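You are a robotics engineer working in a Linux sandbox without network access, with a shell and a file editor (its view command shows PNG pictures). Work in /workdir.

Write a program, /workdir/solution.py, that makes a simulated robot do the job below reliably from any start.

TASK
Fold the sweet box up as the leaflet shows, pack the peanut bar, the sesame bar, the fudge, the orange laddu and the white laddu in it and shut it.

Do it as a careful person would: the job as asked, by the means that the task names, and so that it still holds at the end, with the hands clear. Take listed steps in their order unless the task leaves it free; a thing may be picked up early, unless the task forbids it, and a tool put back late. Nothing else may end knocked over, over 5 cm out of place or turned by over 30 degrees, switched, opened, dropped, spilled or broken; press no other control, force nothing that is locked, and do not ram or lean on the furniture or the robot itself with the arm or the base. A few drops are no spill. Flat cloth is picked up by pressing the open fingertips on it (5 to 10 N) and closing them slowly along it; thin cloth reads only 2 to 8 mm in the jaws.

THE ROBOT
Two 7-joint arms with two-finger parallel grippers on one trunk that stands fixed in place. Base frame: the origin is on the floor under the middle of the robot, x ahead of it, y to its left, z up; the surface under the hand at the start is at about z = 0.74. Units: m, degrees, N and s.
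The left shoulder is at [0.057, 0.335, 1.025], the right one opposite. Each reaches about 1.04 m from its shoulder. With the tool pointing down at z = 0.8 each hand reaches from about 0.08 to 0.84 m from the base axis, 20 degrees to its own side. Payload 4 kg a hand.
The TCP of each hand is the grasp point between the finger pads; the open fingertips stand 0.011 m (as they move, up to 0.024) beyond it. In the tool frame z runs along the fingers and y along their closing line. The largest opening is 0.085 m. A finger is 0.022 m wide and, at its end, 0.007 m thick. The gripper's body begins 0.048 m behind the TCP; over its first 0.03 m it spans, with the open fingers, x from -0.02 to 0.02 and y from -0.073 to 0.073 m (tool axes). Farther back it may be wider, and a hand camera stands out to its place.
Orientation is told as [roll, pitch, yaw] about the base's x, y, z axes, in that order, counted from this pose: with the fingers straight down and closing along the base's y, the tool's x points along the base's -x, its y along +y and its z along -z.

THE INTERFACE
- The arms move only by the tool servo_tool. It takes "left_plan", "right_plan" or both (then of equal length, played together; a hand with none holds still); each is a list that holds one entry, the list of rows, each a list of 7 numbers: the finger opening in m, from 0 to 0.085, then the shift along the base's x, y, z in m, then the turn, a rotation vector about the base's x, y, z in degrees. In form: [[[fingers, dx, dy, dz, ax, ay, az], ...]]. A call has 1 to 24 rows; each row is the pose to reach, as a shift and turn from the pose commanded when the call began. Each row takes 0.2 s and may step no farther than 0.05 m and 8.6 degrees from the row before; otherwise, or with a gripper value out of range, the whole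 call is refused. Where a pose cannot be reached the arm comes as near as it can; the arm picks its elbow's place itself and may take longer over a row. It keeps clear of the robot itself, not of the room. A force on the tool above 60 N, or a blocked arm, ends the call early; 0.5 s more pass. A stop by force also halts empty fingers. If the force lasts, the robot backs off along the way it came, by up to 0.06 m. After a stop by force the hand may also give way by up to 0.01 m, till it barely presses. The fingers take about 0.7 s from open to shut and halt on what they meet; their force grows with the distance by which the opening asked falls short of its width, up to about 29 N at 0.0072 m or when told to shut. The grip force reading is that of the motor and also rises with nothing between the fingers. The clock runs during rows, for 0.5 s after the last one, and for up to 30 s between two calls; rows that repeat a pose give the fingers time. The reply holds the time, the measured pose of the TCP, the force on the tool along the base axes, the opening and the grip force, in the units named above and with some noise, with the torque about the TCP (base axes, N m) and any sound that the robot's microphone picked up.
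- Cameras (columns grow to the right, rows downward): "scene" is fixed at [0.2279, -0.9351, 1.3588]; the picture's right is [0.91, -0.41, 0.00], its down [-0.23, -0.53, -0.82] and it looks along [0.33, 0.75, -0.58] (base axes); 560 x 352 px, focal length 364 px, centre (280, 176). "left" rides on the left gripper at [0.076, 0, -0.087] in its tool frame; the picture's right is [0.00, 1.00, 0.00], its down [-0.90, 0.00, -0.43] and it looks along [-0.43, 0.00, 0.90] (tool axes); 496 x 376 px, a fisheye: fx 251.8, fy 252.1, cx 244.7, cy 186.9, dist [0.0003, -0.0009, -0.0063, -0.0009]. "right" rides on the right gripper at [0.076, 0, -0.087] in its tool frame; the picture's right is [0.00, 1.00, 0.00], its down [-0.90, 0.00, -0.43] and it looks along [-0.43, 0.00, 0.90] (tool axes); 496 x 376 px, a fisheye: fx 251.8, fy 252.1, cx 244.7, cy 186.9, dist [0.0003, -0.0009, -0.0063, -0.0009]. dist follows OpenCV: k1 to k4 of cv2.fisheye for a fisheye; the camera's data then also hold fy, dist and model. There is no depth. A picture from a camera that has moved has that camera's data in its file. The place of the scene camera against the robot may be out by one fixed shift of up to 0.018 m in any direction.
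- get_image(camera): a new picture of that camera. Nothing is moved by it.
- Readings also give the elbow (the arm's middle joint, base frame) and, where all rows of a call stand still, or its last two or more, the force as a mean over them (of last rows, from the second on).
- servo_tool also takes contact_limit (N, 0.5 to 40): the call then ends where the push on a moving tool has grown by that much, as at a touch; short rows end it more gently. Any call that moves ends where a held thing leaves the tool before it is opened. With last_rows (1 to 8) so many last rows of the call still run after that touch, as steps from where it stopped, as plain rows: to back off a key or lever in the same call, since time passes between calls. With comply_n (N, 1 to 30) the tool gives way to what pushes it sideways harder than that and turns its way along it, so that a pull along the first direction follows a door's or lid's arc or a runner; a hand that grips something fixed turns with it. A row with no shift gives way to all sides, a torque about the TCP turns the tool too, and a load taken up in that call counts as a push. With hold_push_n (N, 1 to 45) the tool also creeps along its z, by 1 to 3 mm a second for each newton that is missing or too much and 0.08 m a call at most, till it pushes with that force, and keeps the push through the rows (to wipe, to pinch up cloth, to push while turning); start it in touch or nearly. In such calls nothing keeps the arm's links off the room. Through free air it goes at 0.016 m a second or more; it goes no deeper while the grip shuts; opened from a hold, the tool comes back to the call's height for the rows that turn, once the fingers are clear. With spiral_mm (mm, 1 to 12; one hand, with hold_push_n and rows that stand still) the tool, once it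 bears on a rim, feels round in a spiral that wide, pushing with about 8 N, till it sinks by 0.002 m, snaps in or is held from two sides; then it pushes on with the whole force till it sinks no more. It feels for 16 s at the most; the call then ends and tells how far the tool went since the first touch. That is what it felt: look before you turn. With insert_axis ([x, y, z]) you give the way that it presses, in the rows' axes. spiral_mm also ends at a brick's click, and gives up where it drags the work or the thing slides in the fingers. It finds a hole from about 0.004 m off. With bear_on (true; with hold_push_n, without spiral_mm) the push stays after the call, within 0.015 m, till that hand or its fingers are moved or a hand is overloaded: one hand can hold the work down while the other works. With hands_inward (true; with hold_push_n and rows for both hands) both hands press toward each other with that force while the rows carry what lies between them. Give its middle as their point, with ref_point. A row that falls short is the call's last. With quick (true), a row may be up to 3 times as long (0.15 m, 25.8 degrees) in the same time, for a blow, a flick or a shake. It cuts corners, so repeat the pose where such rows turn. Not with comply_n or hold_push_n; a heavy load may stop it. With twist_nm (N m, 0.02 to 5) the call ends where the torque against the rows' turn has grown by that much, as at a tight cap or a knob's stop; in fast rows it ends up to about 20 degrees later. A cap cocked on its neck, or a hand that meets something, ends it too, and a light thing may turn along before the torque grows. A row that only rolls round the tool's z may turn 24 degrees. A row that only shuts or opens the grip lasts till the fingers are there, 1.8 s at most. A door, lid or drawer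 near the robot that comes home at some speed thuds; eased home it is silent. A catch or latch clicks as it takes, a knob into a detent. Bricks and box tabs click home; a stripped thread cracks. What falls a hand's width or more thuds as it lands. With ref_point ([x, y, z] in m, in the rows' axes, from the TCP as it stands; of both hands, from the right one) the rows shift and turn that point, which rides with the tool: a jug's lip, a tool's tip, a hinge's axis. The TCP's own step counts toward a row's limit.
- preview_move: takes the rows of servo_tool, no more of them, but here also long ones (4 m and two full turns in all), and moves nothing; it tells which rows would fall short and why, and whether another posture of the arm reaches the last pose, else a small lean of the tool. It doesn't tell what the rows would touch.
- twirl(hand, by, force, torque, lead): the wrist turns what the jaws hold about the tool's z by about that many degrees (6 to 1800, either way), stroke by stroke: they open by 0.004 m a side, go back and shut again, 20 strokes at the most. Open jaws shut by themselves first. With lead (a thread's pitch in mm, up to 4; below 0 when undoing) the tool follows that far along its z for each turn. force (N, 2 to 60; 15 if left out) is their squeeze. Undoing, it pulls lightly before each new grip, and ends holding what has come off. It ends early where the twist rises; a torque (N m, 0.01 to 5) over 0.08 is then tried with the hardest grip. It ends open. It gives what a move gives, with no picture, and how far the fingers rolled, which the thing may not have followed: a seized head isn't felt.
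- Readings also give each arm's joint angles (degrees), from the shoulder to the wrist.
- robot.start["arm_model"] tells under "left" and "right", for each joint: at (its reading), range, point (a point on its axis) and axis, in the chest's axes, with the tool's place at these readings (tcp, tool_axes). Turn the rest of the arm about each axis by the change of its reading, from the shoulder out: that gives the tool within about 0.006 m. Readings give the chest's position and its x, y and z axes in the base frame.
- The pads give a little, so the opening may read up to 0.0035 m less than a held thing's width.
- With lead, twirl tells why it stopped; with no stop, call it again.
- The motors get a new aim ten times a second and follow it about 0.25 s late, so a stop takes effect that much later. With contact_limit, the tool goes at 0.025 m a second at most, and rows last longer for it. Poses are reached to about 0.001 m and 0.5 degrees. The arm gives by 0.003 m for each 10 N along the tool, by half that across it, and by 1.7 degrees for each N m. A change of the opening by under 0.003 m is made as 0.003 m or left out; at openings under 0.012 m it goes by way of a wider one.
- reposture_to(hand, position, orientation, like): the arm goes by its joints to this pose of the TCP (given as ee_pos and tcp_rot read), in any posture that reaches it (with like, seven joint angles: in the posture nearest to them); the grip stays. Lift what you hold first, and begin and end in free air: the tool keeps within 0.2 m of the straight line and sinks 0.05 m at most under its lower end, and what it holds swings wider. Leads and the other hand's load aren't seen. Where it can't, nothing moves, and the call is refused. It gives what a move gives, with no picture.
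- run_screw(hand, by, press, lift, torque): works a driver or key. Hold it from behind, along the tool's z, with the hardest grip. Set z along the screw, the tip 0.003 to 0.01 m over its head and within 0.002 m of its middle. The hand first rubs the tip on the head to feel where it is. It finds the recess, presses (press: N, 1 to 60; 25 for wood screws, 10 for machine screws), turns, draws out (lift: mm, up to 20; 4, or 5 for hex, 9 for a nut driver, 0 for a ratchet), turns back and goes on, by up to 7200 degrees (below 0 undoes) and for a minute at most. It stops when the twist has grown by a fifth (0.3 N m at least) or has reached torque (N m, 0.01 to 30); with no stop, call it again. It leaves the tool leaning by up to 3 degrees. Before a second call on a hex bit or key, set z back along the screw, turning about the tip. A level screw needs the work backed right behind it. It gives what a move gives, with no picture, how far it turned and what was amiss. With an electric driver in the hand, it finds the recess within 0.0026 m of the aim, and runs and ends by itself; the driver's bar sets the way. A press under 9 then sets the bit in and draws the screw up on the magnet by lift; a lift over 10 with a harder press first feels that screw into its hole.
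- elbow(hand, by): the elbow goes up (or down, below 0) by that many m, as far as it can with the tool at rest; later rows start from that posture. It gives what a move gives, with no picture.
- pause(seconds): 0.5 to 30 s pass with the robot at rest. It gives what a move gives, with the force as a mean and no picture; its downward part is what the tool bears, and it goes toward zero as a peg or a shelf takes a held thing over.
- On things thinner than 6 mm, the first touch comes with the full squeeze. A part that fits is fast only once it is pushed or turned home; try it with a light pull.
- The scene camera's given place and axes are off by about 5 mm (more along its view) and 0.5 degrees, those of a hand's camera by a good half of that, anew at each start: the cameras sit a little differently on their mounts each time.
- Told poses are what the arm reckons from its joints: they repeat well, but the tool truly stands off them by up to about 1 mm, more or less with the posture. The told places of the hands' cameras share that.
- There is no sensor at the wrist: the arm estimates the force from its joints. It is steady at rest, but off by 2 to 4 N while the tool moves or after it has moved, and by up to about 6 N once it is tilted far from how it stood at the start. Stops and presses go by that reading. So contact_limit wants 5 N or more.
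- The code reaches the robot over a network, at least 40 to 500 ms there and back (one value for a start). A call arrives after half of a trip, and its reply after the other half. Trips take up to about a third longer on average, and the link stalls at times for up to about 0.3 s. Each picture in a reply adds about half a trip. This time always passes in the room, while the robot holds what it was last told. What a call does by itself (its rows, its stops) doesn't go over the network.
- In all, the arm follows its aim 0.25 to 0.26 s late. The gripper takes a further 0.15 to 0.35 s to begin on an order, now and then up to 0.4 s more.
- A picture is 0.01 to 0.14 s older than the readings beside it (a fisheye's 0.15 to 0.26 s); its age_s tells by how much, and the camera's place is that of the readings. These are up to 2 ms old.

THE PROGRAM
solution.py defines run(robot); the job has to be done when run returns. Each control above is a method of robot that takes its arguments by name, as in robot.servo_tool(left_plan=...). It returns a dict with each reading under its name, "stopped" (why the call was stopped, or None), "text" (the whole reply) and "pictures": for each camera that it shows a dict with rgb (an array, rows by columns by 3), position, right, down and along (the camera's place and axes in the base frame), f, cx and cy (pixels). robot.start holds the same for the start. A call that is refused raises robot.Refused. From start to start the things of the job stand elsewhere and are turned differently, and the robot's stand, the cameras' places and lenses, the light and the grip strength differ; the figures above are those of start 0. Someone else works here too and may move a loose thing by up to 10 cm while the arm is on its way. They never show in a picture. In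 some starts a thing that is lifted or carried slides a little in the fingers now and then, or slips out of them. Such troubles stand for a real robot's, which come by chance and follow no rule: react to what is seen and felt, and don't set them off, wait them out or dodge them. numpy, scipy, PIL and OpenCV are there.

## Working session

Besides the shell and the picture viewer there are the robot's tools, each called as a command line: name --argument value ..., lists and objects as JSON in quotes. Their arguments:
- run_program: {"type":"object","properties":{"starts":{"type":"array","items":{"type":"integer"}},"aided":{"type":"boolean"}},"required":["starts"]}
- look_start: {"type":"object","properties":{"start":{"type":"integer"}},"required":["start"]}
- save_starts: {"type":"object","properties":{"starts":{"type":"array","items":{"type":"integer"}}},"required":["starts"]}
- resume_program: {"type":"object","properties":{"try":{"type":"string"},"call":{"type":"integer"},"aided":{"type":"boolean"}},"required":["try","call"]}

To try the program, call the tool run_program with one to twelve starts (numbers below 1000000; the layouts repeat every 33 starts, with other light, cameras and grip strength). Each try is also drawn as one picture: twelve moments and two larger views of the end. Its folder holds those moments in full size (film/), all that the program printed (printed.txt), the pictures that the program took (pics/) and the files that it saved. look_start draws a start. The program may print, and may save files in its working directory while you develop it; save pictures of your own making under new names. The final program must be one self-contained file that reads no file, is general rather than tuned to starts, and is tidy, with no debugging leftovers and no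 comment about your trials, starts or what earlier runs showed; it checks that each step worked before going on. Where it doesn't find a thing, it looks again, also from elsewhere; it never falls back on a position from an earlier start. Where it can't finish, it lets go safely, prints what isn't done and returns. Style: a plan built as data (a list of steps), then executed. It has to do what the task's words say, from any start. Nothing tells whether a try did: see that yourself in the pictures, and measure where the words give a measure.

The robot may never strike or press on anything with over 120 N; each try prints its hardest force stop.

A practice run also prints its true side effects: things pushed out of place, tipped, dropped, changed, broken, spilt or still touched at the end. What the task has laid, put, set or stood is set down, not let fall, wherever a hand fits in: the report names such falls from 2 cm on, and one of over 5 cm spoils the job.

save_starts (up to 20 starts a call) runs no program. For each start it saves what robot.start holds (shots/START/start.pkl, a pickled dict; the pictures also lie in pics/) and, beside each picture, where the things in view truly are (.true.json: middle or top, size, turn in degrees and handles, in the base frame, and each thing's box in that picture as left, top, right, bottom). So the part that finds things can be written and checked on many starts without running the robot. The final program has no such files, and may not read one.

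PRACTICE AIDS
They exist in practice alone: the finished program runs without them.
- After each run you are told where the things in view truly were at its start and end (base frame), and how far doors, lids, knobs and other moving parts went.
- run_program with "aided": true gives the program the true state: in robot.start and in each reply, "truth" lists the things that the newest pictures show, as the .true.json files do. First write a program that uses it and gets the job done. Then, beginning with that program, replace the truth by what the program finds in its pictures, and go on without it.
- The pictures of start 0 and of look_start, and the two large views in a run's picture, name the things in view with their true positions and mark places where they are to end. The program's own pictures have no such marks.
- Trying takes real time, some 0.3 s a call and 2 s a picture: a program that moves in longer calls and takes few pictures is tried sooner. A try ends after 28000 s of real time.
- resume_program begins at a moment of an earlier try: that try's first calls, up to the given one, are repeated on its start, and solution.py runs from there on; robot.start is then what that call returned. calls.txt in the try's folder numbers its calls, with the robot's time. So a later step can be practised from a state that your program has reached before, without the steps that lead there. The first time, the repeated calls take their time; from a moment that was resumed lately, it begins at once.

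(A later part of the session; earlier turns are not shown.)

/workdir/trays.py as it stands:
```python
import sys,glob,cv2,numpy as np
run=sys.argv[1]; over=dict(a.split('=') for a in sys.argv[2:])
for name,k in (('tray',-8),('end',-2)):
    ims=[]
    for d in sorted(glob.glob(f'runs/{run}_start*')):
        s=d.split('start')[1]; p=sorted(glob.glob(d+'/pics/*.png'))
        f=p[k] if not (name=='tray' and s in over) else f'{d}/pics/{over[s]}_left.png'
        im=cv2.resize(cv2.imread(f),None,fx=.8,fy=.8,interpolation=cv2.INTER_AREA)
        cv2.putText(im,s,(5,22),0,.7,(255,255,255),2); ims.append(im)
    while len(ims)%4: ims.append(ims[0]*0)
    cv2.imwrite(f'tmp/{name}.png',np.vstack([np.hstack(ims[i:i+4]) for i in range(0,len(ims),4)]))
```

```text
truly, at the start (base frame, m): sweet box middle [0.599, -0.271, 0.741], turned 170.0 degrees; peanut bar middle [0.577, 0.024, 0.75], turned -92.0 degrees; sweet box inside top [0.598, -0.273, 0.743], turned 170.0 degrees; sesame bar middle [0.807, -0.012, 0.75], turned 16.0 degrees; fudge middle [0.459, 0.102, 0.751], turned 53.0 degrees; orange laddu middle [0.705, -0.027, 0.756], turned 117.0 degrees; white laddu middle [0.427, -0.076, 0.756], turned 117.0 degrees; sweet box right side middle [0.483, -0.25, 0.741], turned to 0.0 degrees (shut 90.0, open 0.0); sweet box right back ear middle [0.462, -0.37, 0.741], turned to 0.0 degrees (shut 90.0, open 0.0); sweet box back wall middle [0.577, -0.391, 0.741], turned to -0.0 degrees (shut 90.0, open 0.0); sweet box right front ear middle [0.506, -0.129, 0.741], turned to -0.0 degrees (shut 90.0, open 0.0); sweet box front wall middle [0.621, -0.151, 0.741], turned to -0.0 degrees (shut 90.0, open 0.0); sweet box right lid wing middle [0.449, -0.49, 0.741], turned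 to 0.0 degrees (shut 90.0, open 0.0); sweet box wall top middle [0.626, -0.122, 0.741], turned to -0.0 degrees (shut 90.0, open 0.0); sweet box lid middle [0.555, -0.506, 0.741], turned to 0.0 degrees (shut 90.0, open 0.0); sweet box inner wall middle [0.631, -0.094, 0.741], turned to 0.0 degrees (shut 90.0, open 0.0)
truly, at the end (base frame, m): sweet box inside top [0.468, -0.194, 0.743], turned 179.0 degrees; sweet box wall top middle [0.469, -0.099, 0.793], turned to 89.7 degrees (shut 90.0, open 0.0); sweet box front wall middle [0.469, -0.095, 0.767], turned to 89.4 degrees (shut 90.0, open 0.0); sweet box lid flap middle [0.469, -0.107, 0.769], turned to 86.6 degrees (shut 90.0, open 0.0); sweet box inner wall middle [0.469, -0.102, 0.767], turned to 89.5 degrees (shut 90.0, open 0.0); sweet box back wall middle [0.467, -0.29, 0.767], turned to 87.6 degrees (shut 90.0, open 0.0); sweet box lid middle [0.468, -0.199, 0.791], turned to 93.1 degrees (shut 90.0, open 0.0); sweet box right lid wing middle [0.382, -0.195, 0.771], turned to 93.5 degrees (shut 90.0, open 0.0); sweet box right side middle [0.376, -0.191, 0.767], turned to 89.4 degrees (shut 90.0, open 0.0); sweet box left lid wing middle [0.555, -0.197, 0.771], turned to 88.7 degrees (shut 90.0, open 0.0); sweet box left side middle [0.56, -0.193, 0.767], turned to 89.4 degrees (shut 90.0, open 0.0); leaflet middle [0.864, -0.384, 0.873], turned -92.0 degrees
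truly, parts that move: sweet box right side turns from 90 (shut) to 0 (open) degrees: 0 at the start, 0 to 161.7 on the way, 89.4 at the end; sweet box right back ear turns from 90 (shut) to 0 (open) degrees: 0 at the start, -78.9 to 172 on the way, 89.5 at the end; sweet box back wall turns from 90 (shut) to 0 (open) degrees: -0 at the start, -1.1 to 90.5 on the way, 87.6 at the end; sweet box right front ear turns from 90 (shut) to 0 (open) degrees: -0 at the start, -78.9 to 132.3 on the way, 89.6 at the end; sweet box front wall turns from 90 (shut) to 0 (open) degrees: -0 at the start, -0 to 91.4 on the way, 89.4 at the end; sweet box right lid wing turns from 90 (shut) to 0 (open) degrees: 0 at the start, 0 to 172 on the way, 93.5 at the end; sweet box wall top turns from 90 (shut) to 0 (open) degrees: -0 at the start, -0 to 92.6 on the way, 89.7 at the end; sweet box lid turns from 90 (shut) to 0 (open) degrees: 0 at the start, -1.8 to 93.1 on the way, 93.1 at the end
The box is folded, packed and shut.

start 186: the program ran to its end; ended at 606 s after 392 calls; force stops 0; side effects: none; picture: runs/108_start186/film.png
truly, at the start (base frame, m): sweet box middle [0.594, -0.14, 0.741], turned 131.0 degrees; peanut bar middle [0.78, 0.169, 0.75], turned 46.0 degrees; sweet box inside top [0.593, -0.141, 0.743], turned 131.0 degrees; sesame bar middle [0.502, 0.25, 0.75], turned 156.0 degrees; fudge middle [0.434, 0.093, 0.751], turned 69.0 degrees; orange laddu middle [0.594, 0.306, 0.756], turned 30.0 degrees; white laddu middle [0.585, 0.12, 0.756], turned 88.0 degrees; sweet box right back ear middle [0.426, -0.133, 0.741], turned to 0.0 degrees (shut 90.0, open 0.0); sweet box right side middle [0.517, -0.052, 0.741], turned to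 0.0 degrees (shut 90.0, open 0.0); sweet box back wall middle [0.503, -0.221, 0.741], turned to -0.0 degrees (shut 90.0, open 0.0); sweet box right lid wing middle [0.341, -0.22, 0.741], turned to 0.0 degrees (shut 90.0, open 0.0); sweet box lid middle [0.415, -0.298, 0.741], turned to -0.0 degrees (shut 90.0, open 0.0); sweet box right front ear middle [0.609, 0.029, 0.741], turned to -0.0 degrees (shut 90.0, open 0.0); sweet box left back ear middle [0.58, -0.308, 0.741], turned to 0.0 degrees (shut 90.0, open 0.0); sweet box front wall middle [0.686, -0.059, 0.741], turned to -0.0 degrees (shut 90.0, open 0.0); sweet box left side middle [0.672, -0.228, 0.741], turned to -0.0 degrees (shut 90.0, open 0.0)
truly, at the end (base frame, m): sweet box inside top [0.469, -0.204, 0.743], turned 180.0 degrees; sweet box wall top middle [0.469, -0.108, 0.793], turned to 89.7 degrees (shut 90.0, open 0.0); sweet box front wall middle [0.469, -0.105, 0.767], turned to 89.4 degrees (shut 90.0, open 0.0); sweet box inner wall middle [0.469, -0.112, 0.767], turned to 89.5 degrees (shut 90.0, open 0.0); sweet box lid flap middle [0.469, -0.117, 0.767], turned to 86.1 degrees (shut 90.0, open 0.0); sweet box back wall middle [0.468, -0.3, 0.767], turned to 87.6 degrees (shut 90.0, open 0.0); sweet box lid middle [0.469, -0.209, 0.79], turned to 93.7 degrees (shut 90.0, open 0.0); sweet box right lid wing middle [0.381, -0.205, 0.77], turned to 89.0 degrees (shut 90.0, open 0.0); sweet box right side middle [0.377, -0.201, 0.767], turned to 89.5 degrees (shut 90.0, open 0.0); sweet box left lid wing middle [0.556, -0.207, 0.77], turned to 88.3 degrees (shut 90.0, open 0.0); sweet box left side middle [0.561, -0.203, 0.767], turned to 89.5 degrees (shut 90.0, open 0.0)
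truly, parts that move: sweet box right back ear turns from 90 (shut) to 0 (open) degrees: 0 at the start, -78 to 172 on the way, 89.5 at the end; sweet box right side turns from 90 (shut) to 0 (open) degrees: 0 at the start, 0 to 161.5 on the way, 89.5 at the end; sweet box back wall turns from 90 (shut) to 0 (open) degrees: -0 at the start, -1.2 to 90.5 on the way, 87.6 at the end; sweet box right lid wing turns from 90 (shut) to 0 (open) degrees: 0 at the start, 0 to 166.8 on the way, 89 at the end; sweet box lid turns from 90 (shut) to 0 (open) degrees: -0 at the start, -1.6 to 93.7 on the way, 93.7 at the end; sweet box right front ear turns from 90 (shut) to 0 (open) degrees: -0 at the start, -78 to 133.3 on the way, 89.6 at the end; sweet box left back ear turns from 90 (shut) to 0 (open) degrees: 0 at the start, -78 to 172 on the way, 89.5 at the end; sweet box front wall turns from 90 (shut) to 0 (open) degrees: -0 at the start, -0 to 91.6 on the way, 89.4 at the end
pack the sesame bar: the sesame bar has been moved
The box is folded, packed and shut.

start 187: the program ran to its end; ended at 563 s after 367 calls; force stops 0; side effects: none; picture: runs/108_start187/film.png
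truly, at the start (base frame, m): sweet box middle [0.602, -0.109, 0.741], turned -165.0 degrees; peanut bar middle [0.631, 0.142, 0.75], turned 43.0 degrees; sweet box inside top [0.603, -0.111, 0.743], turned -165.0 degrees; sesame bar middle [0.72, 0.31, 0.75], turned 173.0 degrees; fudge middle [0.504, 0.187, 0.751], turned 77.0 degrees; orange laddu middle [0.538, 0.31, 0.756], turned 45.0 degrees; white laddu middle [0.434, 0.142, 0.756], turned -86.0 degrees; sweet box right side middle [0.489, -0.14, 0.741], turned to 0.0 degrees (shut 90.0, open 0.0); sweet box right back ear middle [0.522, -0.258, 0.741], turned to 0.0 degrees (shut 90.0, open 0.0); sweet box back wall middle [0.635, -0.227, 0.741], turned to -0.0 degrees (shut 90.0, open 0.0); sweet box right front ear middle [0.457, -0.022, 0.741], turned to -0.0 degrees (shut 90.0, open 0.0); sweet box front wall middle [0.57, 0.009, 0.741], turned to -0.0 degrees (shut 90.0, open 0.0); sweet box wall top middle [0.563, 0.036, 0.741], turned to -0.0 degrees (shut 90.0, open 0.0); sweet box left side middle [0.716, -0.079, 0.741], turned to 0.0 degrees (shut 90.0, open 0.0); sweet box right lid wing middle [0.563, -0.372, 0.741], turned to 0.0 degrees (shut 90.0, open 0.0); sweet box inner wall middle [0.555, 0.064, 0.741], turned to 0.0 degrees (shut 90.0, open 0.0)
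truly, at the end (base frame, m): sweet box inside top [0.47, -0.2, 0.743], turned 180.0 degrees; sweet box wall top middle [0.47, -0.104, 0.793], turned to 90.1 degrees (shut 90.0, open 0.0); sweet box front wall middle [0.47, -0.101, 0.767], turned to 89.4 degrees (shut 90.0, open 0.0); sweet box lid flap middle [0.47, -0.113, 0.769], turned to 86.7 degrees (shut 90.0, open 0.0); sweet box inner wall middle [0.47, -0.108, 0.767], turned to 89.1 degrees (shut 90.0, open 0.0); sweet box back wall middle [0.47, -0.296, 0.767], turned to 87.5 degrees (shut 90.0, open 0.0); sweet box lid middle [0.47, -0.205, 0.792], turned to 93.0 degrees (shut 90.0, open 0.0); sweet box right lid wing middle [0.383, -0.202, 0.771], turned to 91.1 degrees (shut 90.0, open 0.0); sweet box right side middle [0.378, -0.198, 0.767], turned to 89.4 degrees (shut 90.0, open 0.0); sweet box left lid wing middle [0.557, -0.202, 0.771], turned to 89.2 degrees (shut 90.0, open 0.0); sweet box left side middle [0.562, -0.198, 0.767], turned to 89.4 degrees (shut 90.0, open 0.0)
truly, parts that move: sweet box right side turns from 90 (shut) to 0 (open) degrees: 0 at the start, 0 to 161.2 on the way, 89.4 at the end; sweet box right back ear turns from 90 (shut) to 0 (open) degrees: 0 at the start, -78.7 to 172 on the way, 89.4 at the end; sweet box back wall turns from 90 (shut) to 0 (open) degrees: -0 at the start, -0.7 to 90.5 on the way, 87.5 at the end; sweet box right front ear turns from 90 (shut) to 0 (open) degrees: -0 at the start, -78.8 to 131.5 on the way, 89.6 at the end; sweet box front wall turns from 90 (shut) to 0 (open) degrees: -0 at the start, -0 to 91.4 on the way, 89.4 at the end; sweet box wall top turns from 90 (shut) to 0 (open) degrees: -0 at the start, -0 to 93.2 on the way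, 90.1 at the end; sweet box left side turns from 90 (shut) to 0 (open) degrees: 0 at the start, 0 to 161.1 on the way, 89.4 at the end; sweet box right lid wing turns from 90 (shut) to 0 (open) degrees: 0 at the start, 0 to 172 on the way, 91.1 at the end
The box is folded, packed and shut.

start 188: the program ran to its end; ended at 670 s after 427 calls; force stops 0; side effects: none; picture: runs/108_start188/film.png
truly, at the start (base frame, m): sweet box middle [0.66, -0.255, 0.741], turned 152.0 degrees; peanut bar middle [0.747, 0.037, 0.75], turned -31.0 degrees; sweet box inside top [0.659, -0.257, 0.743], turned 152.0 degrees; sesame bar middle [0.76, 0.195, 0.75], turned -120.0 degrees; fudge middle [0.532, -0.028, 0.751], turned -119.0 degrees; orange laddu middle [0.657, 0.158, 0.756], turned -72.0 degrees; white laddu middle [0.66, 0.021, 0.756], turned -109.0 degrees; sweet box right back ear middle [0.5, -0.309, 0.741], turned to 0.0 degrees (shut 90.0, open 0.0); sweet box right side middle [0.556, -0.201, 0.741], turned to 0.0 degrees (shut 90.0, open 0.0); sweet box back wall middle [0.603, -0.364, 0.741], turned to -0.0 degrees (shut 90.0, open 0.0); sweet box right lid wing middle [0.452, -0.42, 0.741], turned to 0.0 degrees (shut 90.0, open 0.0); sweet box right front ear middle [0.613, -0.093, 0.741], turned to -0.0 degrees (shut 90.0, open 0.0); sweet box lid middle [0.549, -0.467, 0.741], turned to 0.0 degrees (shut 90.0, open 0.0); sweet box front wall middle [0.717, -0.147, 0.741], turned to -0.0 degrees (shut 90.0, open 0.0); sweet box wall top middle [0.73, -0.122, 0.741], turned to -0.0 degrees (shut 90.0, open 0.0); sweet box left back ear middle [0.707, -0.418, 0.741], turned to 0.0 degrees (shut 90.0, open 0.0)
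truly, at the end (base frame, m): sweet box inside top [0.565, -0.111, 0.743], turned 180.0 degrees; sweet box wall top middle [0.566, -0.016, 0.793], turned to 87.5 degrees (shut 90.0, open 0.0); sweet box front wall middle [0.566, -0.013, 0.767], turned to 89.4 degrees (shut 90.0, open 0.0); sweet box inner wall middle [0.566, -0.02, 0.768], turned to 91.7 degrees (shut 90.0, open 0.0); sweet box lid flap middle [0.566, -0.024, 0.769], turned to 86.6 degrees (shut 90.0, open 0.0); sweet box back wall middle [0.564, -0.207, 0.767], turned to 87.6 degrees (shut 90.0, open 0.0); sweet box lid middle [0.565, -0.116, 0.791], turned to 93.2 degrees (shut 90.0, open 0.0); sweet box right lid wing middle [0.479, -0.113, 0.771], turned to 91.3 degrees (shut 90.0, open 0.0); sweet box right side middle [0.473, -0.109, 0.767], turned to 89.4 degrees (shut 90.0, open 0.0); sweet box left lid wing middle [0.652, -0.114, 0.771], turned to 88.9 degrees (shut 90.0, open 0.0); sweet box left side middle [0.657, -0.11, 0.767], turned to 89.4 degrees (shut 90.0, open 0.0); leaflet middle [1.009, -0.302, 0.873], turned -80.0 degrees
truly, parts that move: sweet box right back ear turns from 90 (shut) to 0 (open) degrees: 0 at the start, -78.8 to 172 on the way, 89.6 at the end; sweet box right side turns from 90 (shut) to 0 (open) degrees: 0 at the start, 0 to 161.3 on the way, 89.4 at the end; sweet box back wall turns from 90 (shut) to 0 (open) degrees: -0 at the start, -0.7 to 90.5 on the way, 87.6 at the end; sweet box right lid wing turns from 90 (shut) to 0 (open) degrees: 0 at the start, 0 to 172 on the way, 91.3 at the end; sweet box right front ear turns from 90 (shut) to 0 (open) degrees: -0 at the start, -78.9 to 133.4 on the way, 89.6 at the end; sweet box lid turns from 90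 (shut) to 0 (open) degrees: 0 at the start, -1.8 to 93.2 on the way, 93.2 at the end; sweet box front wall turns from 90 (shut) to 0 (open) degrees: -0 at the start, -0 to 91.9 on the way, 89.4 at the end; sweet box wall top turns from 90 (shut) to 0 (open) degrees: -0 at the start, -0 to 90.5 on the way, 87.5 at the end
The box is folded, packed and shut.

start 189: the program ran to its end; ended at 664 s after 381 calls; force stops 0; side effects: none; picture: runs/108_start189/film.png
truly, at the start (base frame, m): sweet box middle [0.647, -0.104, 0.741], turned -153.0 degrees; peanut bar middle [0.57, 0.208, 0.75], turned 105.0 degrees; sweet box inside top [0.648, -0.105, 0.743], turned -153.0 degrees; sesame bar middle [0.524, 0.118, 0.75], turned -106.0 degrees; fudge middle [0.552, 0.305, 0.751], turned 145.0 degrees; orange laddu middle [0.721, 0.168, 0.756], turned -2.0 degrees; white laddu middle [0.681, 0.273, 0.756], turned 124.0 degrees; sweet box right front ear middle [0.487, -0.048, 0.741], turned to -0.0 degrees (shut 90.0, open 0.0); sweet box right side middle [0.543, -0.157, 0.741], turned to 0.0 degrees (shut 90.0, open 0.0); sweet box front wall middle [0.592, 0.005, 0.741], turned to -0.0 degrees (shut 90.0, open 0.0); sweet box wall top middle [0.579, 0.031, 0.741], turned to -0.0 degrees (shut 90.0, open 0.0); sweet box inner wall middle [0.566, 0.056, 0.741], turned to 0.0 degrees (shut 90.0, open 0.0); sweet box right back ear middle [0.598, -0.265, 0.741], turned to 0.0 degrees (shut 90.0, open 0.0); sweet box back wall middle [0.703, -0.212, 0.741], turned to -0.0 degrees (shut 90.0, open 0.0); sweet box left front ear middle [0.696, 0.059, 0.741], turned to -0.0 degrees (shut 90.0, open 0.0)
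truly, at the end (base frame, m): sweet box inside top [0.576, -0.103, 0.743], turned 180.0 degrees; sweet box wall top middle [0.576, -0.008, 0.793], turned to 87.2 degrees (shut 90.0, open 0.0); sweet box front wall middle [0.576, -0.005, 0.767], turned to 89.4 degrees (shut 90.0, open 0.0); sweet box inner wall middle [0.576, -0.012, 0.768], turned to 92.0 degrees (shut 90.0, open 0.0); sweet box lid flap middle [0.576, -0.016, 0.769], turned to 86.5 degrees (shut 90.0, open 0.0); sweet box back wall middle [0.575, -0.199, 0.767], turned to 87.6 degrees (shut 90.0, open 0.0); sweet box lid middle [0.576, -0.109, 0.791], turned to 93.2 degrees (shut 90.0, open 0.0); sweet box right lid wing middle [0.489, -0.105, 0.771], turned to 90.5 degrees (shut 90.0, open 0.0); sweet box right side middle [0.484, -0.101, 0.767], turned to 89.4 degrees (shut 90.0, open 0.0); sweet box left lid wing middle [0.663, -0.106, 0.771], turned to 89.8 degrees (shut 90.0, open 0.0); sweet box left side middle [0.667, -0.102, 0.767], turned to 89.4 degrees (shut 90.0, open 0.0); leaflet middle [0.983, -0.04, 0.873], turned -77.0 degrees
truly, parts that move: sweet box right front ear turns from 90 (shut) to 0 (open) degrees: -0 at the start, -78.9 to 133.6 on the way, 89.6 at the end; sweet box right side turns from 90 (shut) to 0 (open) degrees: 0 at the start, 0 to 161.4 on the way, 89.4 at the end; sweet box front wall turns from 90 (shut) to 0 (open) degrees: -0 at the start, -0 to 91.9 on the way, 89.4 at the end; sweet box wall top turns from 90 (shut) to 0 (open) degrees: -0 at the start, -0 to 89.5 on the way, 87.2 at the end; sweet box inner wall turns from 90 (shut) to 0 (open) degrees: 0 at the start, 0 to 121.4 on the way, 92 at the end; sweet box right back ear turns from 90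 (shut) to 0 (open) degrees: 0 at the start, -78.9 to 172 on the way, 89.6 at the end; sweet box back wall turns from 90 (shut) to 0 (open) degrees: -0 at the start, -1.3 to 90.5 on the way, 87.6 at the end; sweet box left front ear turns from 90 (shut) to 0 (open) degrees: -0 at the start, -75.6 to 132.9 on the way, 89.6 at the end
pack the peanut bar: the peanut bar has been moved
The box is folded, packed and shut.

start 190: the program ran to its end; ended at 715 s after 428 calls; force stops 0; side effects: none; picture: runs/108_start190/film.png
truly, at the start (base frame, m): sweet box middle [0.649, -0.227, 0.741], turned -180.0 degrees; peanut bar middle [0.791, 0.273, 0.75], turned 2.0 degrees; sweet box inside top [0.649, -0.228, 0.743], turned -180.0 degrees; sesame bar middle [0.796, 0.085, 0.75], turned 179.0 degrees; fudge middle [0.968, 0.068, 0.751], turned -98.0 degrees; orange laddu middle [0.728, 0.105, 0.756], turned -65.0 degrees; white laddu middle [0.714, 0.24, 0.756], turned 57.0 degrees; sweet box right front ear middle [0.531, -0.105, 0.741], turned to -0.0 degrees (shut 90.0, open 0.0); sweet box right side middle [0.532, -0.227, 0.741], turned to 0.0 degrees (shut 90.0, open 0.0); sweet box front wall middle [0.648, -0.104, 0.741], turned to -0.0 degrees (shut 90.0, open 0.0); sweet box wall top middle [0.648, -0.075, 0.741], turned to -0.0 degrees (shut 90.0, open 0.0); sweet box inner wall middle [0.648, -0.047, 0.741], turned to 0.0 degrees (shut 90.0, open 0.0); sweet box right back ear middle [0.533, -0.349, 0.741], turned to 0.0 degrees (shut 90.0, open 0.0); sweet box back wall middle [0.65, -0.349, 0.741], turned to -0.0 degrees (shut 90.0, open 0.0); sweet box left front ear middle [0.765, -0.103, 0.741], turned to -0.0 degrees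 (shut 90.0, open 0.0); sweet box left side middle [0.766, -0.226, 0.741], turned to 0.0 degrees (shut 90.0, open 0.0)
truly, at the end (base frame, m): sweet box wall top middle [0.585, 0.012, 0.793], turned to 87.6 degrees (shut 90.0, open 0.0); sweet box front wall middle [0.585, 0.015, 0.767], turned to 89.4 degrees (shut 90.0, open 0.0); sweet box lid flap middle [0.585, 0.003, 0.77], turned to 86.9 degrees (shut 90.0, open 0.0); sweet box inner wall middle [0.585, 0.008, 0.768], turned to 91.6 degrees (shut 90.0, open 0.0); sweet box back wall middle [0.583, -0.18, 0.767], turned to 87.5 degrees (shut 90.0, open 0.0); sweet box lid middle [0.584, -0.089, 0.792], turned to 92.8 degrees (shut 90.0, open 0.0); sweet box right lid wing middle [0.497, -0.085, 0.772], turned to 90.1 degrees (shut 90.0, open 0.0); sweet box right side middle [0.492, -0.081, 0.767], turned to 89.3 degrees (shut 90.0, open 0.0); sweet box left lid wing middle [0.671, -0.087, 0.772], turned to 88.9 degrees (shut 90.0, open 0.0); sweet box left side middle [0.676, -0.083, 0.767], turned to 89.3 degrees (shut 90.0, open 0.0)
truly, parts that move: sweet box right front ear turns from 90 (shut) to 0 (open) degrees: -0 at the start, -78.9 to 133.2 on the way, 89.6 at the end; sweet box right side turns from 90 (shut) to 0 (open) degrees: 0 at the start, 0 to 161.5 on the way, 89.3 at the end; sweet box front wall turns from 90 (shut) to 0 (open) degrees: -0 at the start, -0 to 91.9 on the way, 89.4 at the end; sweet box wall top turns from 90 (shut) to 0 (open) degrees: -0 at the start, -0 to 90.3 on the way, 87.6 at the end; sweet box inner wall turns from 90 (shut) to 0 (open) degrees: 0 at the start, 0 to 122.4 on the way, 91.6 at the end; sweet box right back ear turns from 90 (shut) to 0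 (open) degrees: 0 at the start, -78.9 to 172 on the way, 89.5 at the end; sweet box back wall turns from 90 (shut) to 0 (open) degrees: -0 at the start, -1.4 to 90.5 on the way, 87.5 at the end; sweet box left front ear turns from 90 (shut) to 0 (open) degrees: -0 at the start, -49.8 to 131.4 on the way, 89.6 at the end
The box is folded, packed and shut.

start 191: the program ran to its end; ended at 606 s after 397 calls; force stops 0; side effects: none; picture: runs/108_start191/film.png
truly, at the start (base frame, m): sweet box middle [0.584, -0.167, 0.741], turned -178.0 degrees; peanut bar middle [0.784, 0.134, 0.75], turned 159.0 degrees; sweet box inside top [0.584, -0.169, 0.743], turned -178.0 degrees; sesame bar middle [0.768, 0.013, 0.75], turned -95.0 degrees; fudge middle [0.479, 0.092, 0.751], turned -108.0 degrees; orange laddu middle [0.628, 0.31, 0.756], turned 68.0 degrees; white laddu middle [0.589, 0.217, 0.756], turned -34.0 degrees; sweet box right side middle [0.466, -0.172, 0.741], turned to 0.0 degrees (shut 90.0, open 0.0); sweet box right front ear middle [0.462, -0.049, 0.741], turned to -0.0 degrees (shut 90.0, open 0.0); sweet box right back ear middle [0.472, -0.293, 0.741], turned to 0.0 degrees (shut 90.0, open 0.0); sweet box front wall middle [0.579, -0.045, 0.741], turned to -0.0 degrees (shut 90.0, open 0.0); sweet box wall top middle [0.577, -0.016, 0.741], turned to -0.0 degrees (shut 90.0, open 0.0); sweet box back wall middle [0.589, -0.289, 0.741], turned to -0.0 degrees (shut 90.0, open 0.0); sweet box inner wall middle [0.576, 0.012, 0.741], turned to 0.0 degrees (shut 90.0, open 0.0); sweet box left side middle [0.701, -0.162, 0.741], turned to 0.0 degrees (shut 90.0, open 0.0); sweet box right lid wing middle [0.486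, -0.414, 0.741], turned to 0.0 degrees (shut 90.0, open 0.0)
truly, at the end (base frame, m): sweet box inside top [0.519, -0.154, 0.743], turned 180.0 degrees; sweet box wall top middle [0.519, -0.059, 0.792], turned to 93.3 degrees (shut 90.0, open 0.0); sweet box front wall middle [0.519, -0.056, 0.767], turned to 89.5 degrees (shut 90.0, open 0.0); sweet box lid flap middle [0.519, -0.067, 0.769], turned to 86.6 degrees (shut 90.0, open 0.0); sweet box inner wall middle [0.519, -0.063, 0.767], turned to 85.9 degrees (shut 90.0, open 0.0); sweet box back wall middle [0.518, -0.25, 0.767], turned to 87.5 degrees (shut 90.0, open 0.0); sweet box lid middle [0.519, -0.16, 0.791], turned to 93.1 degrees (shut 90.0, open 0.0); sweet box right lid wing middle [0.432, -0.156, 0.771], turned to 91.8 degrees (shut 90.0, open 0.0); sweet box right side middle [0.427, -0.152, 0.767], turned to 89.7 degrees (shut 90.0, open 0.0); sweet box left lid wing middle [0.606, -0.157, 0.771], turned to 89.0 degrees (shut 90.0, open 0.0); sweet box left side middle [0.61, -0.153, 0.767], turned to 89.7 degrees (shut 90.0, open 0.0)
truly, parts that move: sweet box right side turns from 90 (shut) to 0 (open) degrees: 0 at the start, 0 to 161.5 on the way, 89.7 at the end; sweet box right front ear turns from 90 (shut) to 0 (open) degrees: -0 at the start, -78.9 to 132.4 on the way, 89.6 at the end; sweet box right back ear turns from 90 (shut) to 0 (open) degrees: 0 at the start, -78.9 to 172 on the way, 89.4 at the end; sweet box front wall turns from 90 (shut) to 0 (open) degrees: -0 at the start, -0 to 91.4 on the way, 89.5 at the end; sweet box wall top turns from 90 (shut) to 0 (open) degrees: -0 at the start, -0 to 96.9 on the way, 93.3 at the end; sweet box back wall turns from 90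 (shut) to 0 (open) degrees: -0 at the start, -0.9 to 90.5 on the way, 87.5 at the end; sweet box inner wall turns from 90 (shut) to 0 (open) degrees: 0 at the start, 0 to 109.3 on the way, 85.9 at the end; sweet box left side turns from 90 (shut) to 0 (open) degrees: 0 at the start, 0 to 161.3 on the way, 89.7 at the end
The box is folded, packed and shut.

start 192: the program ran to its end; ended at 764 s after 468 calls; force stops 0; side effects: none; picture: runs/108_start192/film.png
truly, at the start (base frame, m): sweet box middle [0.573, -0.265, 0.741], turned 179.0 degrees; peanut bar middle [0.648, 0.063, 0.75], turned 45.0 degrees; sweet box inside top [0.573, -0.267, 0.743], turned 179.0 degrees; sesame bar middle [0.775, -0.005, 0.75], turned 148.0 degrees; fudge middle [0.547, 0.063, 0.751], turned 117.0 degrees; orange laddu middle [0.558, 0.239, 0.756], turned 4.0 degrees; white laddu middle [0.826, 0.159, 0.756], turned -86.0 degrees; sweet box right side middle [0.455, -0.263, 0.741], turned to 0.0 degrees (shut 90.0, open 0.0); sweet box right back ear middle [0.453, -0.385, 0.741], turned to 0.0 degrees (shut 90.0, open 0.0); sweet box right front ear middle [0.458, -0.14, 0.741], turned to -0.0 degrees (shut 90.0, open 0.0); sweet box back wall middle [0.57, -0.388, 0.741], turned to -0.0 degrees (shut 90.0, open 0.0); sweet box front wall middle [0.575, -0.143, 0.741], turned to -0.0 degrees (shut 90.0, open 0.0); sweet box wall top middle [0.576, -0.114, 0.741], turned to -0.0 degrees (shut 90.0, open 0.0); sweet box right lid wing middle [0.46, -0.506, 0.741], turned to 0.0 degrees (shut 90.0, open 0.0); sweet box left side middle [0.69, -0.268, 0.741], turned to 0.0 degrees (shut 90.0, open 0.0); sweet box inner wall middle [0.576, -0.086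, 0.741], turned to 0.0 degrees (shut 90.0, open 0.0)
truly, at the end (base frame, m): sweet box inside top [0.519, -0.154, 0.743], turned 179.0 degrees; sweet box wall top middle [0.521, -0.059, 0.793], turned to 88.7 degrees (shut 90.0, open 0.0); sweet box front wall middle [0.521, -0.056, 0.767], turned to 89.4 degrees (shut 90.0, open 0.0); sweet box inner wall middle [0.521, -0.063, 0.768], turned to 90.5 degrees (shut 90.0, open 0.0); sweet box lid flap middle [0.521, -0.067, 0.768], turned to 86.5 degrees (shut 90.0, open 0.0); sweet box back wall middle [0.516, -0.25, 0.767], turned to 87.6 degrees (shut 90.0, open 0.0); sweet box lid middle [0.519, -0.16, 0.791], turned to 93.3 degrees (shut 90.0, open 0.0); sweet box right side middle [0.427, -0.15, 0.767], turned to 89.4 degrees (shut 90.0, open 0.0); sweet box left lid wing middle [0.606, -0.159, 0.771], turned to 89.0 degrees (shut 90.0, open 0.0); sweet box left side middle [0.61, -0.155, 0.767], turned to 89.4 degrees (shut 90.0, open 0.0); leaflet middle [0.924, -0.293, 0.873], turned -81.0 degrees
truly, parts that move: sweet box right side turns from 90 (shut) to 0 (open) degrees: 0 at the start, 0 to 161.7 on the way, 89.4 at the end; sweet box right back ear turns from 90 (shut) to 0 (open) degrees: 0 at the start, -78.9 to 172 on the way, 89.5 at the end; sweet box right front ear turns from 90 (shut) to 0 (open) degrees: -0 at the start, -78.9 to 133.4 on the way, 89.6 at the end; sweet box back wall turns from 90 (shut) to 0 (open) degrees: -0 at the start, -0.6 to 90.5 on the way, 87.6 at the end; sweet box front wall turns from 90 (shut) to 0 (open) degrees: -0 at the start, -0 to 92.4 on the way, 89.4 at the end; sweet box wall top turns from 90 (shut) to 0 (open) degrees: -0 at the start, -0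 to 92 on the way, 88.7 at the end; sweet box right lid wing turns from 90 (shut) to 0 (open) degrees: 0 at the start, 0 to 172 on the way, 91.6 at the end; sweet box left side turns from 90 (shut) to 0 (open) degrees: 0 at the start, 0 to 160.4 on the way, 89.4 at the end
pack the sesame bar: the sesame bar hasn't arrived
pack the fudge: the fudge has slipped out of the fingers
The box is folded, packed and shut.

start 193: the program ran to its end; ended at 662 s after 421 calls; force stops 0; side effects: none; picture: runs/108_start193/film.png
truly, at the start (base frame, m): sweet box middle [0.578, -0.043, 0.741], turned -175.0 degrees; peanut bar middle [0.718, 0.148, 0.75], turned 42.0 degrees; sweet box inside top [0.578, -0.045, 0.743], turned -175.0 degrees; sesame bar middle [0.894, 0.159, 0.75], turned -14.0 degrees; fudge middle [0.773, 0.291, 0.751], turned 177.0 degrees; orange laddu middle [0.611, 0.351, 0.756], turned -93.0 degrees; white laddu middle [0.564, 0.218, 0.756], turned 1.0 degrees; sweet box right side middle [0.462, -0.054, 0.741], turned to 0.0 degrees (shut 90.0, open 0.0); sweet box back wall middle [0.59, -0.165, 0.741], turned to -0.0 degrees (shut 90.0, open 0.0); sweet box right back ear middle [0.473, -0.176, 0.741], turned to 0.0 degrees (shut 90.0, open 0.0); sweet box inner wall middle [0.561, 0.136, 0.741], turned to 0.0 degrees (shut 90.0, open 0.0); sweet box front wall middle [0.567, 0.078, 0.741], turned to -0.0 degrees (shut 90.0, open 0.0); sweet box left side middle [0.695, -0.032, 0.741], turned to 0.0 degrees (shut 90.0, open 0.0); sweet box wall top middle [0.564, 0.107, 0.741], turned to -0.0 degrees (shut 90.0, open 0.0); sweet box right front ear middle [0.45, 0.068, 0.741], turned to -0.0 degrees (shut 90.0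, open 0.0); sweet box left back ear middle [0.706, -0.153, 0.741], turned to 0.0 degrees (shut 90.0, open 0.0)
truly, at the end (base frame, m): sweet box inside top [0.52, -0.157, 0.743], turned 179.0 degrees; sweet box wall top middle [0.521, -0.062, 0.792], turned to 91.9 degrees (shut 90.0, open 0.0); sweet box front wall middle [0.521, -0.059, 0.767], turned to 89.4 degrees (shut 90.0, open 0.0); sweet box inner wall middle [0.521, -0.066, 0.767], turned to 87.3 degrees (shut 90.0, open 0.0); sweet box lid flap middle [0.521, -0.071, 0.769], turned to 86.5 degrees (shut 90.0, open 0.0); sweet box back wall middle [0.519, -0.253, 0.767], turned to 87.6 degrees (shut 90.0, open 0.0); sweet box lid middle [0.52, -0.163, 0.791], turned to 93.3 degrees (shut 90.0, open 0.0); sweet box right lid wing middle [0.433, -0.159, 0.771], turned to 89.1 degrees (shut 90.0, open 0.0); sweet box right side middle [0.428, -0.155, 0.767], turned to 89.6 degrees (shut 90.0, open 0.0); sweet box left lid wing middle [0.607, -0.161, 0.771], turned to 88.6 degrees (shut 90.0, open 0.0); sweet box left side middle [0.612, -0.157, 0.767], turned to 89.6 degrees (shut 90.0, open 0.0); leaflet middle [0.913, -0.149, 0.873], turned -104.0 degrees
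truly, parts that move: sweet box right side turns from 90 (shut) to 0 (open) degrees: 0 at the start, 0 to 161.5 on the way, 89.6 at the end; sweet box back wall turns from 90 (shut) to 0 (open) degrees: -0 at the start, -1.6 to 90.5 on the way, 87.6 at the end; sweet box right back ear turns from 90 (shut) to 0 (open) degrees: 0 at the start, -78.9 to 172 on the way, 89.4 at the end; sweet box inner wall turns from 90 (shut) to 0 (open) degrees: 0 at the start, 0 to 122.5 on the way, 87.3 at the end; sweet box front wall turns from 90 (shut) to 0 (open) degrees: -0 at the start, -0 to 92.1 on the way, 89.4 at the end; sweet box left side turns from 90 (shut) to 0 (open) degrees: 0 at the start, 0 to 160.4 on the way, 89.6 at the end; sweet box wall top turns from 90 (shut) to 0 (open) degrees: -0 at the start, -0 to 95.1 on the way, 91.9 at the end; sweet box right front ear turns from 90 (shut) to 0 (open) degrees: -0 at the start, -78.9 to 133.1 on the way, 89.6 at the end
The box is folded, packed and shut.
```

```bash
cd /workdir && python3 trays.py 108 && ls runs/108_start192 runs/108_start192/pics | tr '\n' ' ' | cut -c1-3000; sed -n 290,345p runs/108_start192/calls.txt | cut -c1-140; cat mt.py
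```

```text
runs/108_start192: calls.txt film film.png pics printed.txt solution.py  runs/108_start192/pics: 000_left.json 000_left.png 000_right.json 000_right.png 000_scene.json 000_scene.png 003_left.json 003_left.png 004_right.json 004_right.png 007_left.json 007_left.png 008_right.json 008_right.png 010_left.json 010_left.png 011_right.json 011_right.png 014_left.json 014_left.png 015_right.json 015_right.png 017_left.json 017_left.png 018_right.json 018_right.png 021_left.json 021_left.png 023_left.json 023_left.png 026_left.json 026_left.png 027_right.json 027_right.png 033_left.json 033_left.png 034_right.json 034_right.png 039_left.json 039_left.png 040_right.json 040_right.png 044_left.json 044_left.png 045_right.json 045_right.png 051_left.json 051_left.png 052_right.json 052_right.png 055_left.json 055_left.png 056_right.json 056_right.png 065_left.json 065_left.png 066_right.json 066_right.png 070_left.json 070_left.png 072_right.json 072_right.png 075_left.json 075_left.png 076_right.json 076_right.png 083_left.json 083_left.png 084_right.json 084_right.png 092_left.json 092_left.png 093_right.json 093_right.png 098_left.json 098_left.png 099_right.json 099_right.png 101_left.json 101_left.png 102_right.json 102_right.png 107_left.json 107_left.png 108_right.json 108_right.png 112_left.json 112_left.png 113_right.json 113_right.png 122_left.json 122_left.png 123_right.json 123_right.png 130_left.json 130_left.png 131_right.json 131_right.png 146_left.json 146_left.png 147_right.json 147_right.png 149_left.json 149_left.png 150_right.json 150_right.png 154_left.json 154_left.png 155_right.json 155_right.png 159_left.json 159_left.png 160_right.json 160_right.png 165_left.json 165_left.png 166_right.json 166_right.png 169_left.json 169_left.png 170_right.json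 170_right.png 175_left.json 175_left.png 176_right.json 176_right.png 178_left.json 178_left.png 179_right.json 179_right.png 184_left.json 184_left.png 185_right.json 185_right.png 189_left.json 189_left.png 190_right.json 190_right.png 195_left.json 195_left.png 196_right.json 196_right.png 200_left.json 200_left.png 201_right.json 201_right.png 206_left.json 206_left.png 207_right.json 207_right.png 211_left.json 211_left.png 212_right.json 212_right.png 217_left.json 217_left.png 218_right.json 218_right.png 220_left.json 220_left.png 221_right.json 221_right.png 229_left.json 229_left.png 230_right.json 230_right.png 236_left.json 236_left.png 237_right.json 237_right.png 240_left.json 240_left.png 241_right.json 241_right.png 246_left.json 246_left.png 247_right.json 247_right.png 250_left.json 250_left.png 251_right.json 251_right.png 258_left.json 258_left.png 259_right.json 259_right.png 265_left.json 265_left.png 266_right.json 266_right.png 269_left.json 269_left.png 270_right.json 270_right.png 274_left.json 274_left.png 275_right.json 275_right.png 279_left.json 279_left.png 280_right.json 280_right.png 284_left.json 284_left.png 285_right.json 285_right.png 289_left.json 289_le
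290 444.1 s servo_tool
291 445.3 s servo_tool
292 448.7 s servo_tool
293 450.5 s servo_tool
294 450.7 s get_image
295 454.1 s servo_tool
296 454.2 s get_image
297 458.2 s servo_tool
298 459.6 s servo_tool
299 462.9 s servo_tool
300 465.0 s servo_tool
301 465.1 s get_image
302 468.1 s servo_tool
303 468.2 s get_image
304 471.5 s servo_tool
305 471.6 s get_image
306 476.3 s servo_tool
307 476.4 s get_image
308 478.8 s servo_tool
309 483.6 s servo_tool
310 485.6 s servo_tool
311 485.8 s get_image
312 488.9 s servo_tool
313 489.0 s get_image
314 493.1 s servo_tool
315 493.2 s get_image
316 495.6 s servo_tool
317 498.0 s servo_tool
318 498.9 s servo_tool
319 500.8 s servo_tool
320 502.6 s servo_tool
321 506.0 s servo_tool
322 506.1 s get_image
323 507.9 s servo_tool
324 510.2 s servo_tool
325 510.3 s get_image
326 512.2 s servo_tool
327 512.3 s get_image
328 514.0 s servo_tool
329 514.1 s get_image
330 515.8 s servo_tool
331 515.9 s get_image
332 532.5 s servo_tool
333 532.6 s get_image
334 534.3 s servo_tool
335 534.4 s get_image
336 536.1 s servo_tool
337 536.2 s get_image
338 548.9 s servo_tool
339 549.0 s get_image
340 553.0 s servo_tool
341 555.5 s servo_tool
342 555.6 s get_image
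343 555.8 s get_image
344 559.4 s servo_tool
345 559.5 s get_image
import pickle,cv2,sys,numpy as np
P=pickle.load(open(f'/workdir/runs/{sys.argv[1]}/out.pkl','rb'))['pics']
if len(sys.argv)>2: P=[p for p in P if str(p['n']) in sys.argv[2].split(',')]
ims=[]
for p in P:
    im=cv2.resize(p['pic']['rgb'][:,:,::-1].copy(),(496,376)); cv2.putText(im,str(p['n']),(5,22),0,.7,(0,0,255),2); ims.append(im)
while len(ims)%3: ims.append(ims[0]*0)
cv2.imwrite('/workdir/tmp/m.png',np.vstack([np.hstack(ims[i:i+3]) for i in range(0,len(ims),3)]))
```

View /workdir/tmp/tray.png

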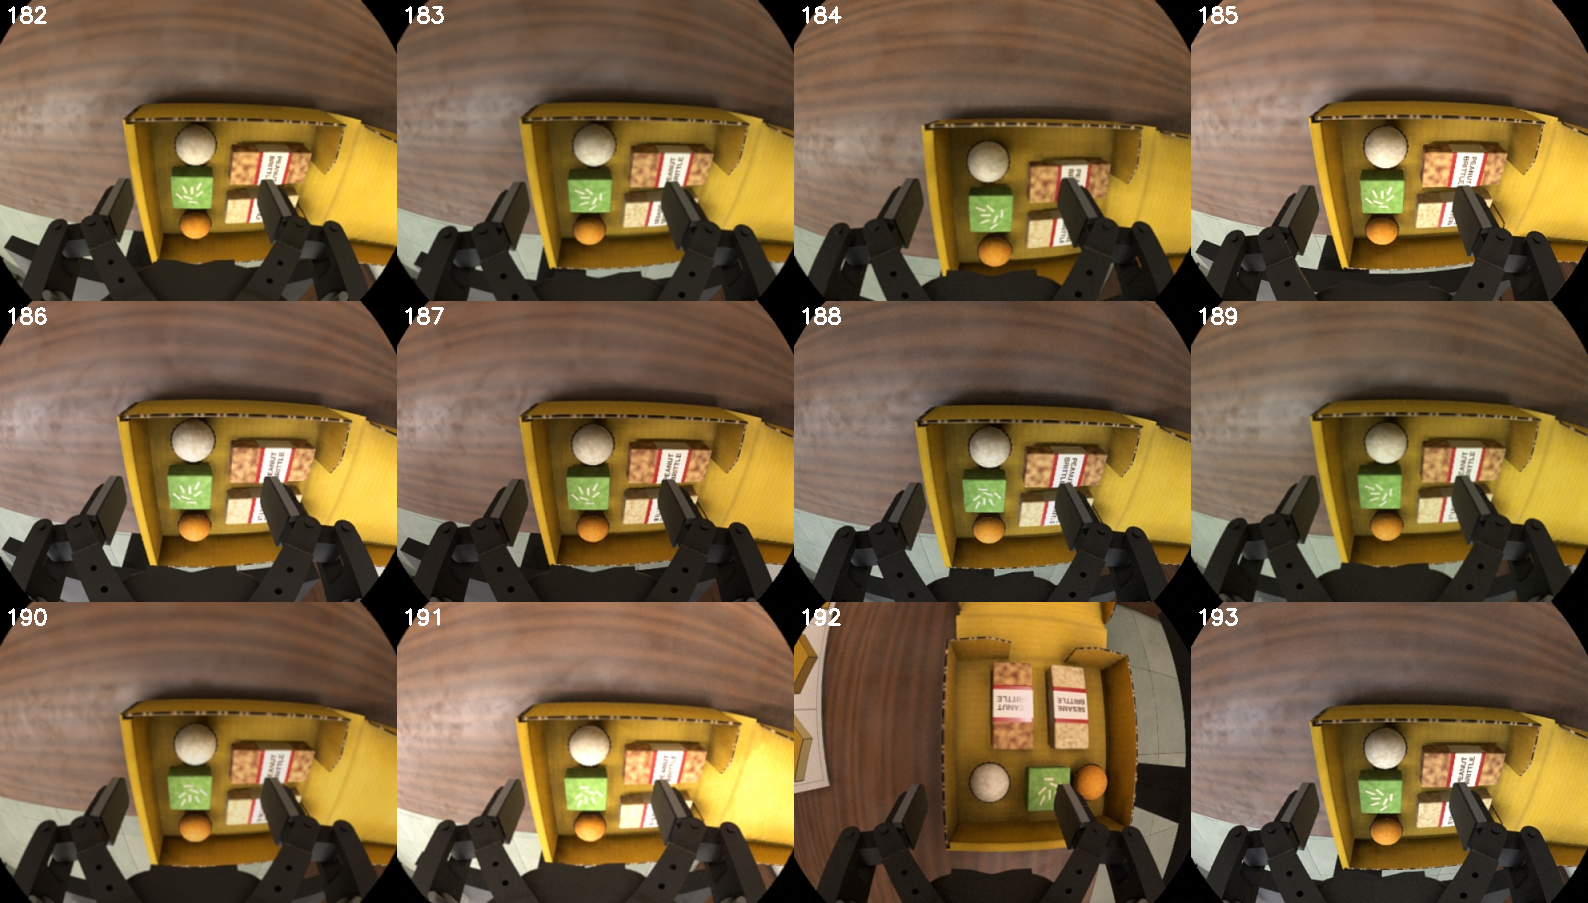

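```bash
cd /workdir && sed -n 345,400p runs/108_start192/calls.txt | awk '{printf "%s:%s%s ",$1,$2,($4=="get_image"?"*":"")}'; python3 - <<'E'
import cv2,numpy as np,glob
fs=[f for f in sorted(glob.glob('/workdir/runs/108_start192/pics/*_left.png')) if int(f.split('/')[-1][:3]) in (307,311,315,322,325,345) or 349<=int(f.split('/')[-1][:3])<=385]
ims=[]
for f in fs[:24]:
    im=cv2.resize(cv2.imread(f),(264,200),interpolation=cv2.INTER_AREA); cv2.putText(im,f.split('/')[-1][:3],(5,18),0,.6,(255,255,255),2); ims.append(im)
while len(ims)%6: ims.append(ims[0]*0)
cv2.imwrite('/workdir/tmp/m.png',np.vstack([np.hstack(ims[i:i+6]) for i in range(0,len(ims),6)]))
E
```

```text
345:559.5* 346:559.7* 347:562.3 348:562.4* 349:566.6 350:566.7* 351:569.1 352:570.9 353:572.7 354:574.5 355:576.3 356:578.1 357:583.7 358:585.3 359:585.6* 360:587.4 361:589.9 362:590.0* 363:593.7 364:593.8* 365:594.0* 366:596.4 367:596.5* 368:599.8 369:599.9* 370:602.2 371:604.0 372:605.8 373:609.2 374:609.3* 375:611.2 376:613.8 377:613.9* 378:615.6 379:615.7* 380:617.4 381:617.5* 382:623.2 383:623.3* 384:626.6 385:629.0 386:630.8 387:633.2 388:636.6 389:637.6 390:640.2 391:640.3* 392:642.0 393:642.1* 394:643.8 395:643.9* 396:647.5 397:647.6* 398:650.9 399:653.5 400:653.6* 
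```

View /workdir/tmp/m.png

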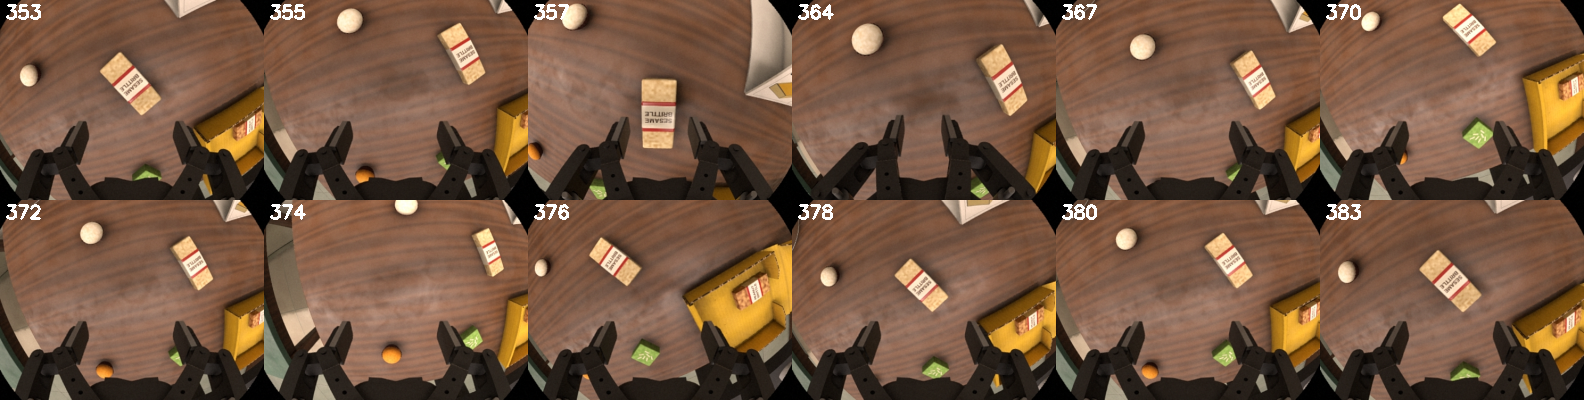

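```bash
cd /workdir && python3 - <<'E'
import cv2,numpy as np,glob
fs=[f for f in sorted(glob.glob('/workdir/runs/108_start192/pics/*_left.png')) if 424<=int(f.split('/')[-1][:3])<=475]
ims=[]
for f in fs[:18]:
    im=cv2.resize(cv2.imread(f),(264,200),interpolation=cv2.INTER_AREA); cv2.putText(im,f.split('/')[-1][:3],(5,18),0,.6,(255,255,255),2); ims.append(im)
while len(ims)%6: ims.append(ims[0]*0)
cv2.imwrite('/workdir/tmp/m.png',np.vstack([np.hstack(ims[i:i+6]) for i in range(0,len(ims),6)]))
E
cat runs/108_start192/pics/364_left.json | cut -c1-600; sed -n 196,265p src/a_arms.py
```

```text
{"position": [0.7691, 0.1115, 0.9019], "right": [-0.2997, -0.9541, 0.0007], "down": [-0.9292, 0.292, 0.2264], "along": [-0.2161, 0.0673, -0.974], "f": 251.8, "cx": 244.7, "cy": 186.9, "fy": 252.1, "dist": [0.0003, -0.0009, -0.0063, -0.0009], "model": "fisheye", "age_s": 0.231}
        strayed = np.abs(np.subtract([self.reading[hand + "_joint angles"] for hand in HANDS], ELBOW_OUT))
        return np.any(strayed[:, [1, 2, 4, 5]] > (66, 120, 120, 80))

    def measured(self, hand, opening=None):
        reading = self.reading
        if opening is None:
            opening = min(OPEN, 1000 * reading[hand + "_width"])
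        turn = Rotation.from_euler("xyz", reading[hand + "_tcp_rot"], degrees=True).as_matrix()
        about = (reading[hand + "_joint angles"][6] - 135) * (1 if hand == "right" else -1)
        tcp = 1000 * np.array(reading[hand + "_ee_pos"]) - TABLE_ORIGIN
        return pose(*(tcp - turn[:, 2] * tip_length(opening)), *attitude(turn, about), opening)

    def settle(self, hand):
        """Takes up, in free air, an error that a stop under load has left in the aim."""
        goal = self.aim[hand]
        for at_rest in (False, True):
            here = self.measured(hand, goal[6])
            if np.linalg.norm((here - goal)[:3]) > 2.2:
                self.aim[hand] = here if at_rest else goal
                self.move({hand: [goal] * 2})

    def force(self, hand):
        return np.array(self.reading[hand + "_contact_force"])

    def grip_force(self, hand):
        return self.reading[hand + "_gripper_force"]

    def rows(self, paths, step):
        """Cuts the paths, which are played side by side, into rows short enough."""
        rows = [{hand: self.aim[hand] for hand in paths}]
        for i in range(max(map(len, paths.values()))):
            legs = {hand: (rows[-1][hand], path[min(i, len(path) - 1)]) for hand, path in paths.items()}
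            count = max(max(np.linalg.norm((b - a)[:3]) / step,
                            np.linalg.norm(tcp_of(b) - tcp_of(a)) / ROW_SHIFT,
                            (abs(b[3] - a[3]) + np.linalg.norm((b - a)[4:6])) / ROW_TURN)
                        for a, b in legs.values())
            count = max(1, int(np.ceil(count - 1e-6)))
            rows += [{hand: a + (b - a) * (k + 1) / count for hand, (a, b) in legs.items()}
                     for k in range(count)]
        return rows[1:]

    def move(self, paths, step=42, **options):
        """Plays the paths, at most `step` a row. Returns why it was stopped, or None."""
        rows = self.rows(paths, step)
        while rows:
            batch, before = rows[:ROWS_PER_CALL], dict(self.aim)
            plans = {hand + "_plan": [[self.servo_row(hand, row[hand]) for row in batch]] for hand in batch[0]}
            self.reading = self.robot.servo_tool(**plans, **options)
            self.aim.update(batch[-1])
            text, stopped = self.reading["text"], self.reading["stopped"]
            self.clicks += sum(line.count("click") for line in text.splitlines() if "heard" in line)
            if not stopped and "out of reach" not in text:
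                rows = rows[ROWS_PER_CALL:]
                continue
            for hand in HANDS if stopped else paths:
                self.aim[hand] = self.measured(hand, self.aim[hand][6])
            row = re.search(r"stopped in row (\d+)", text)
            if "left the tool" not in text:
                return str(stopped or "out of reach")
            # Card that gives way between the fingers counts as a lost load too: go on, and let the cameras tell.
            rest = rows[min(int(row[1]) if row else len(batch), len(rows) - 1):]
            rows = self.rows({hand: [poses.get(hand, before[hand]) for poses in rest] for hand in HANDS}, step)
        return None

    def servo_row(self, hand, q):
        start = self.aim[hand]
        turn = Rotation.from_matrix(tool_axes(q) @ tool_axes(start).T).as_rotvec(degrees=True)
        return np.r_[np.clip(q[6], 0, OPEN) / 1000, (tcp_of(q) - tcp_of(start)) / 1000, turn].tolist()
```

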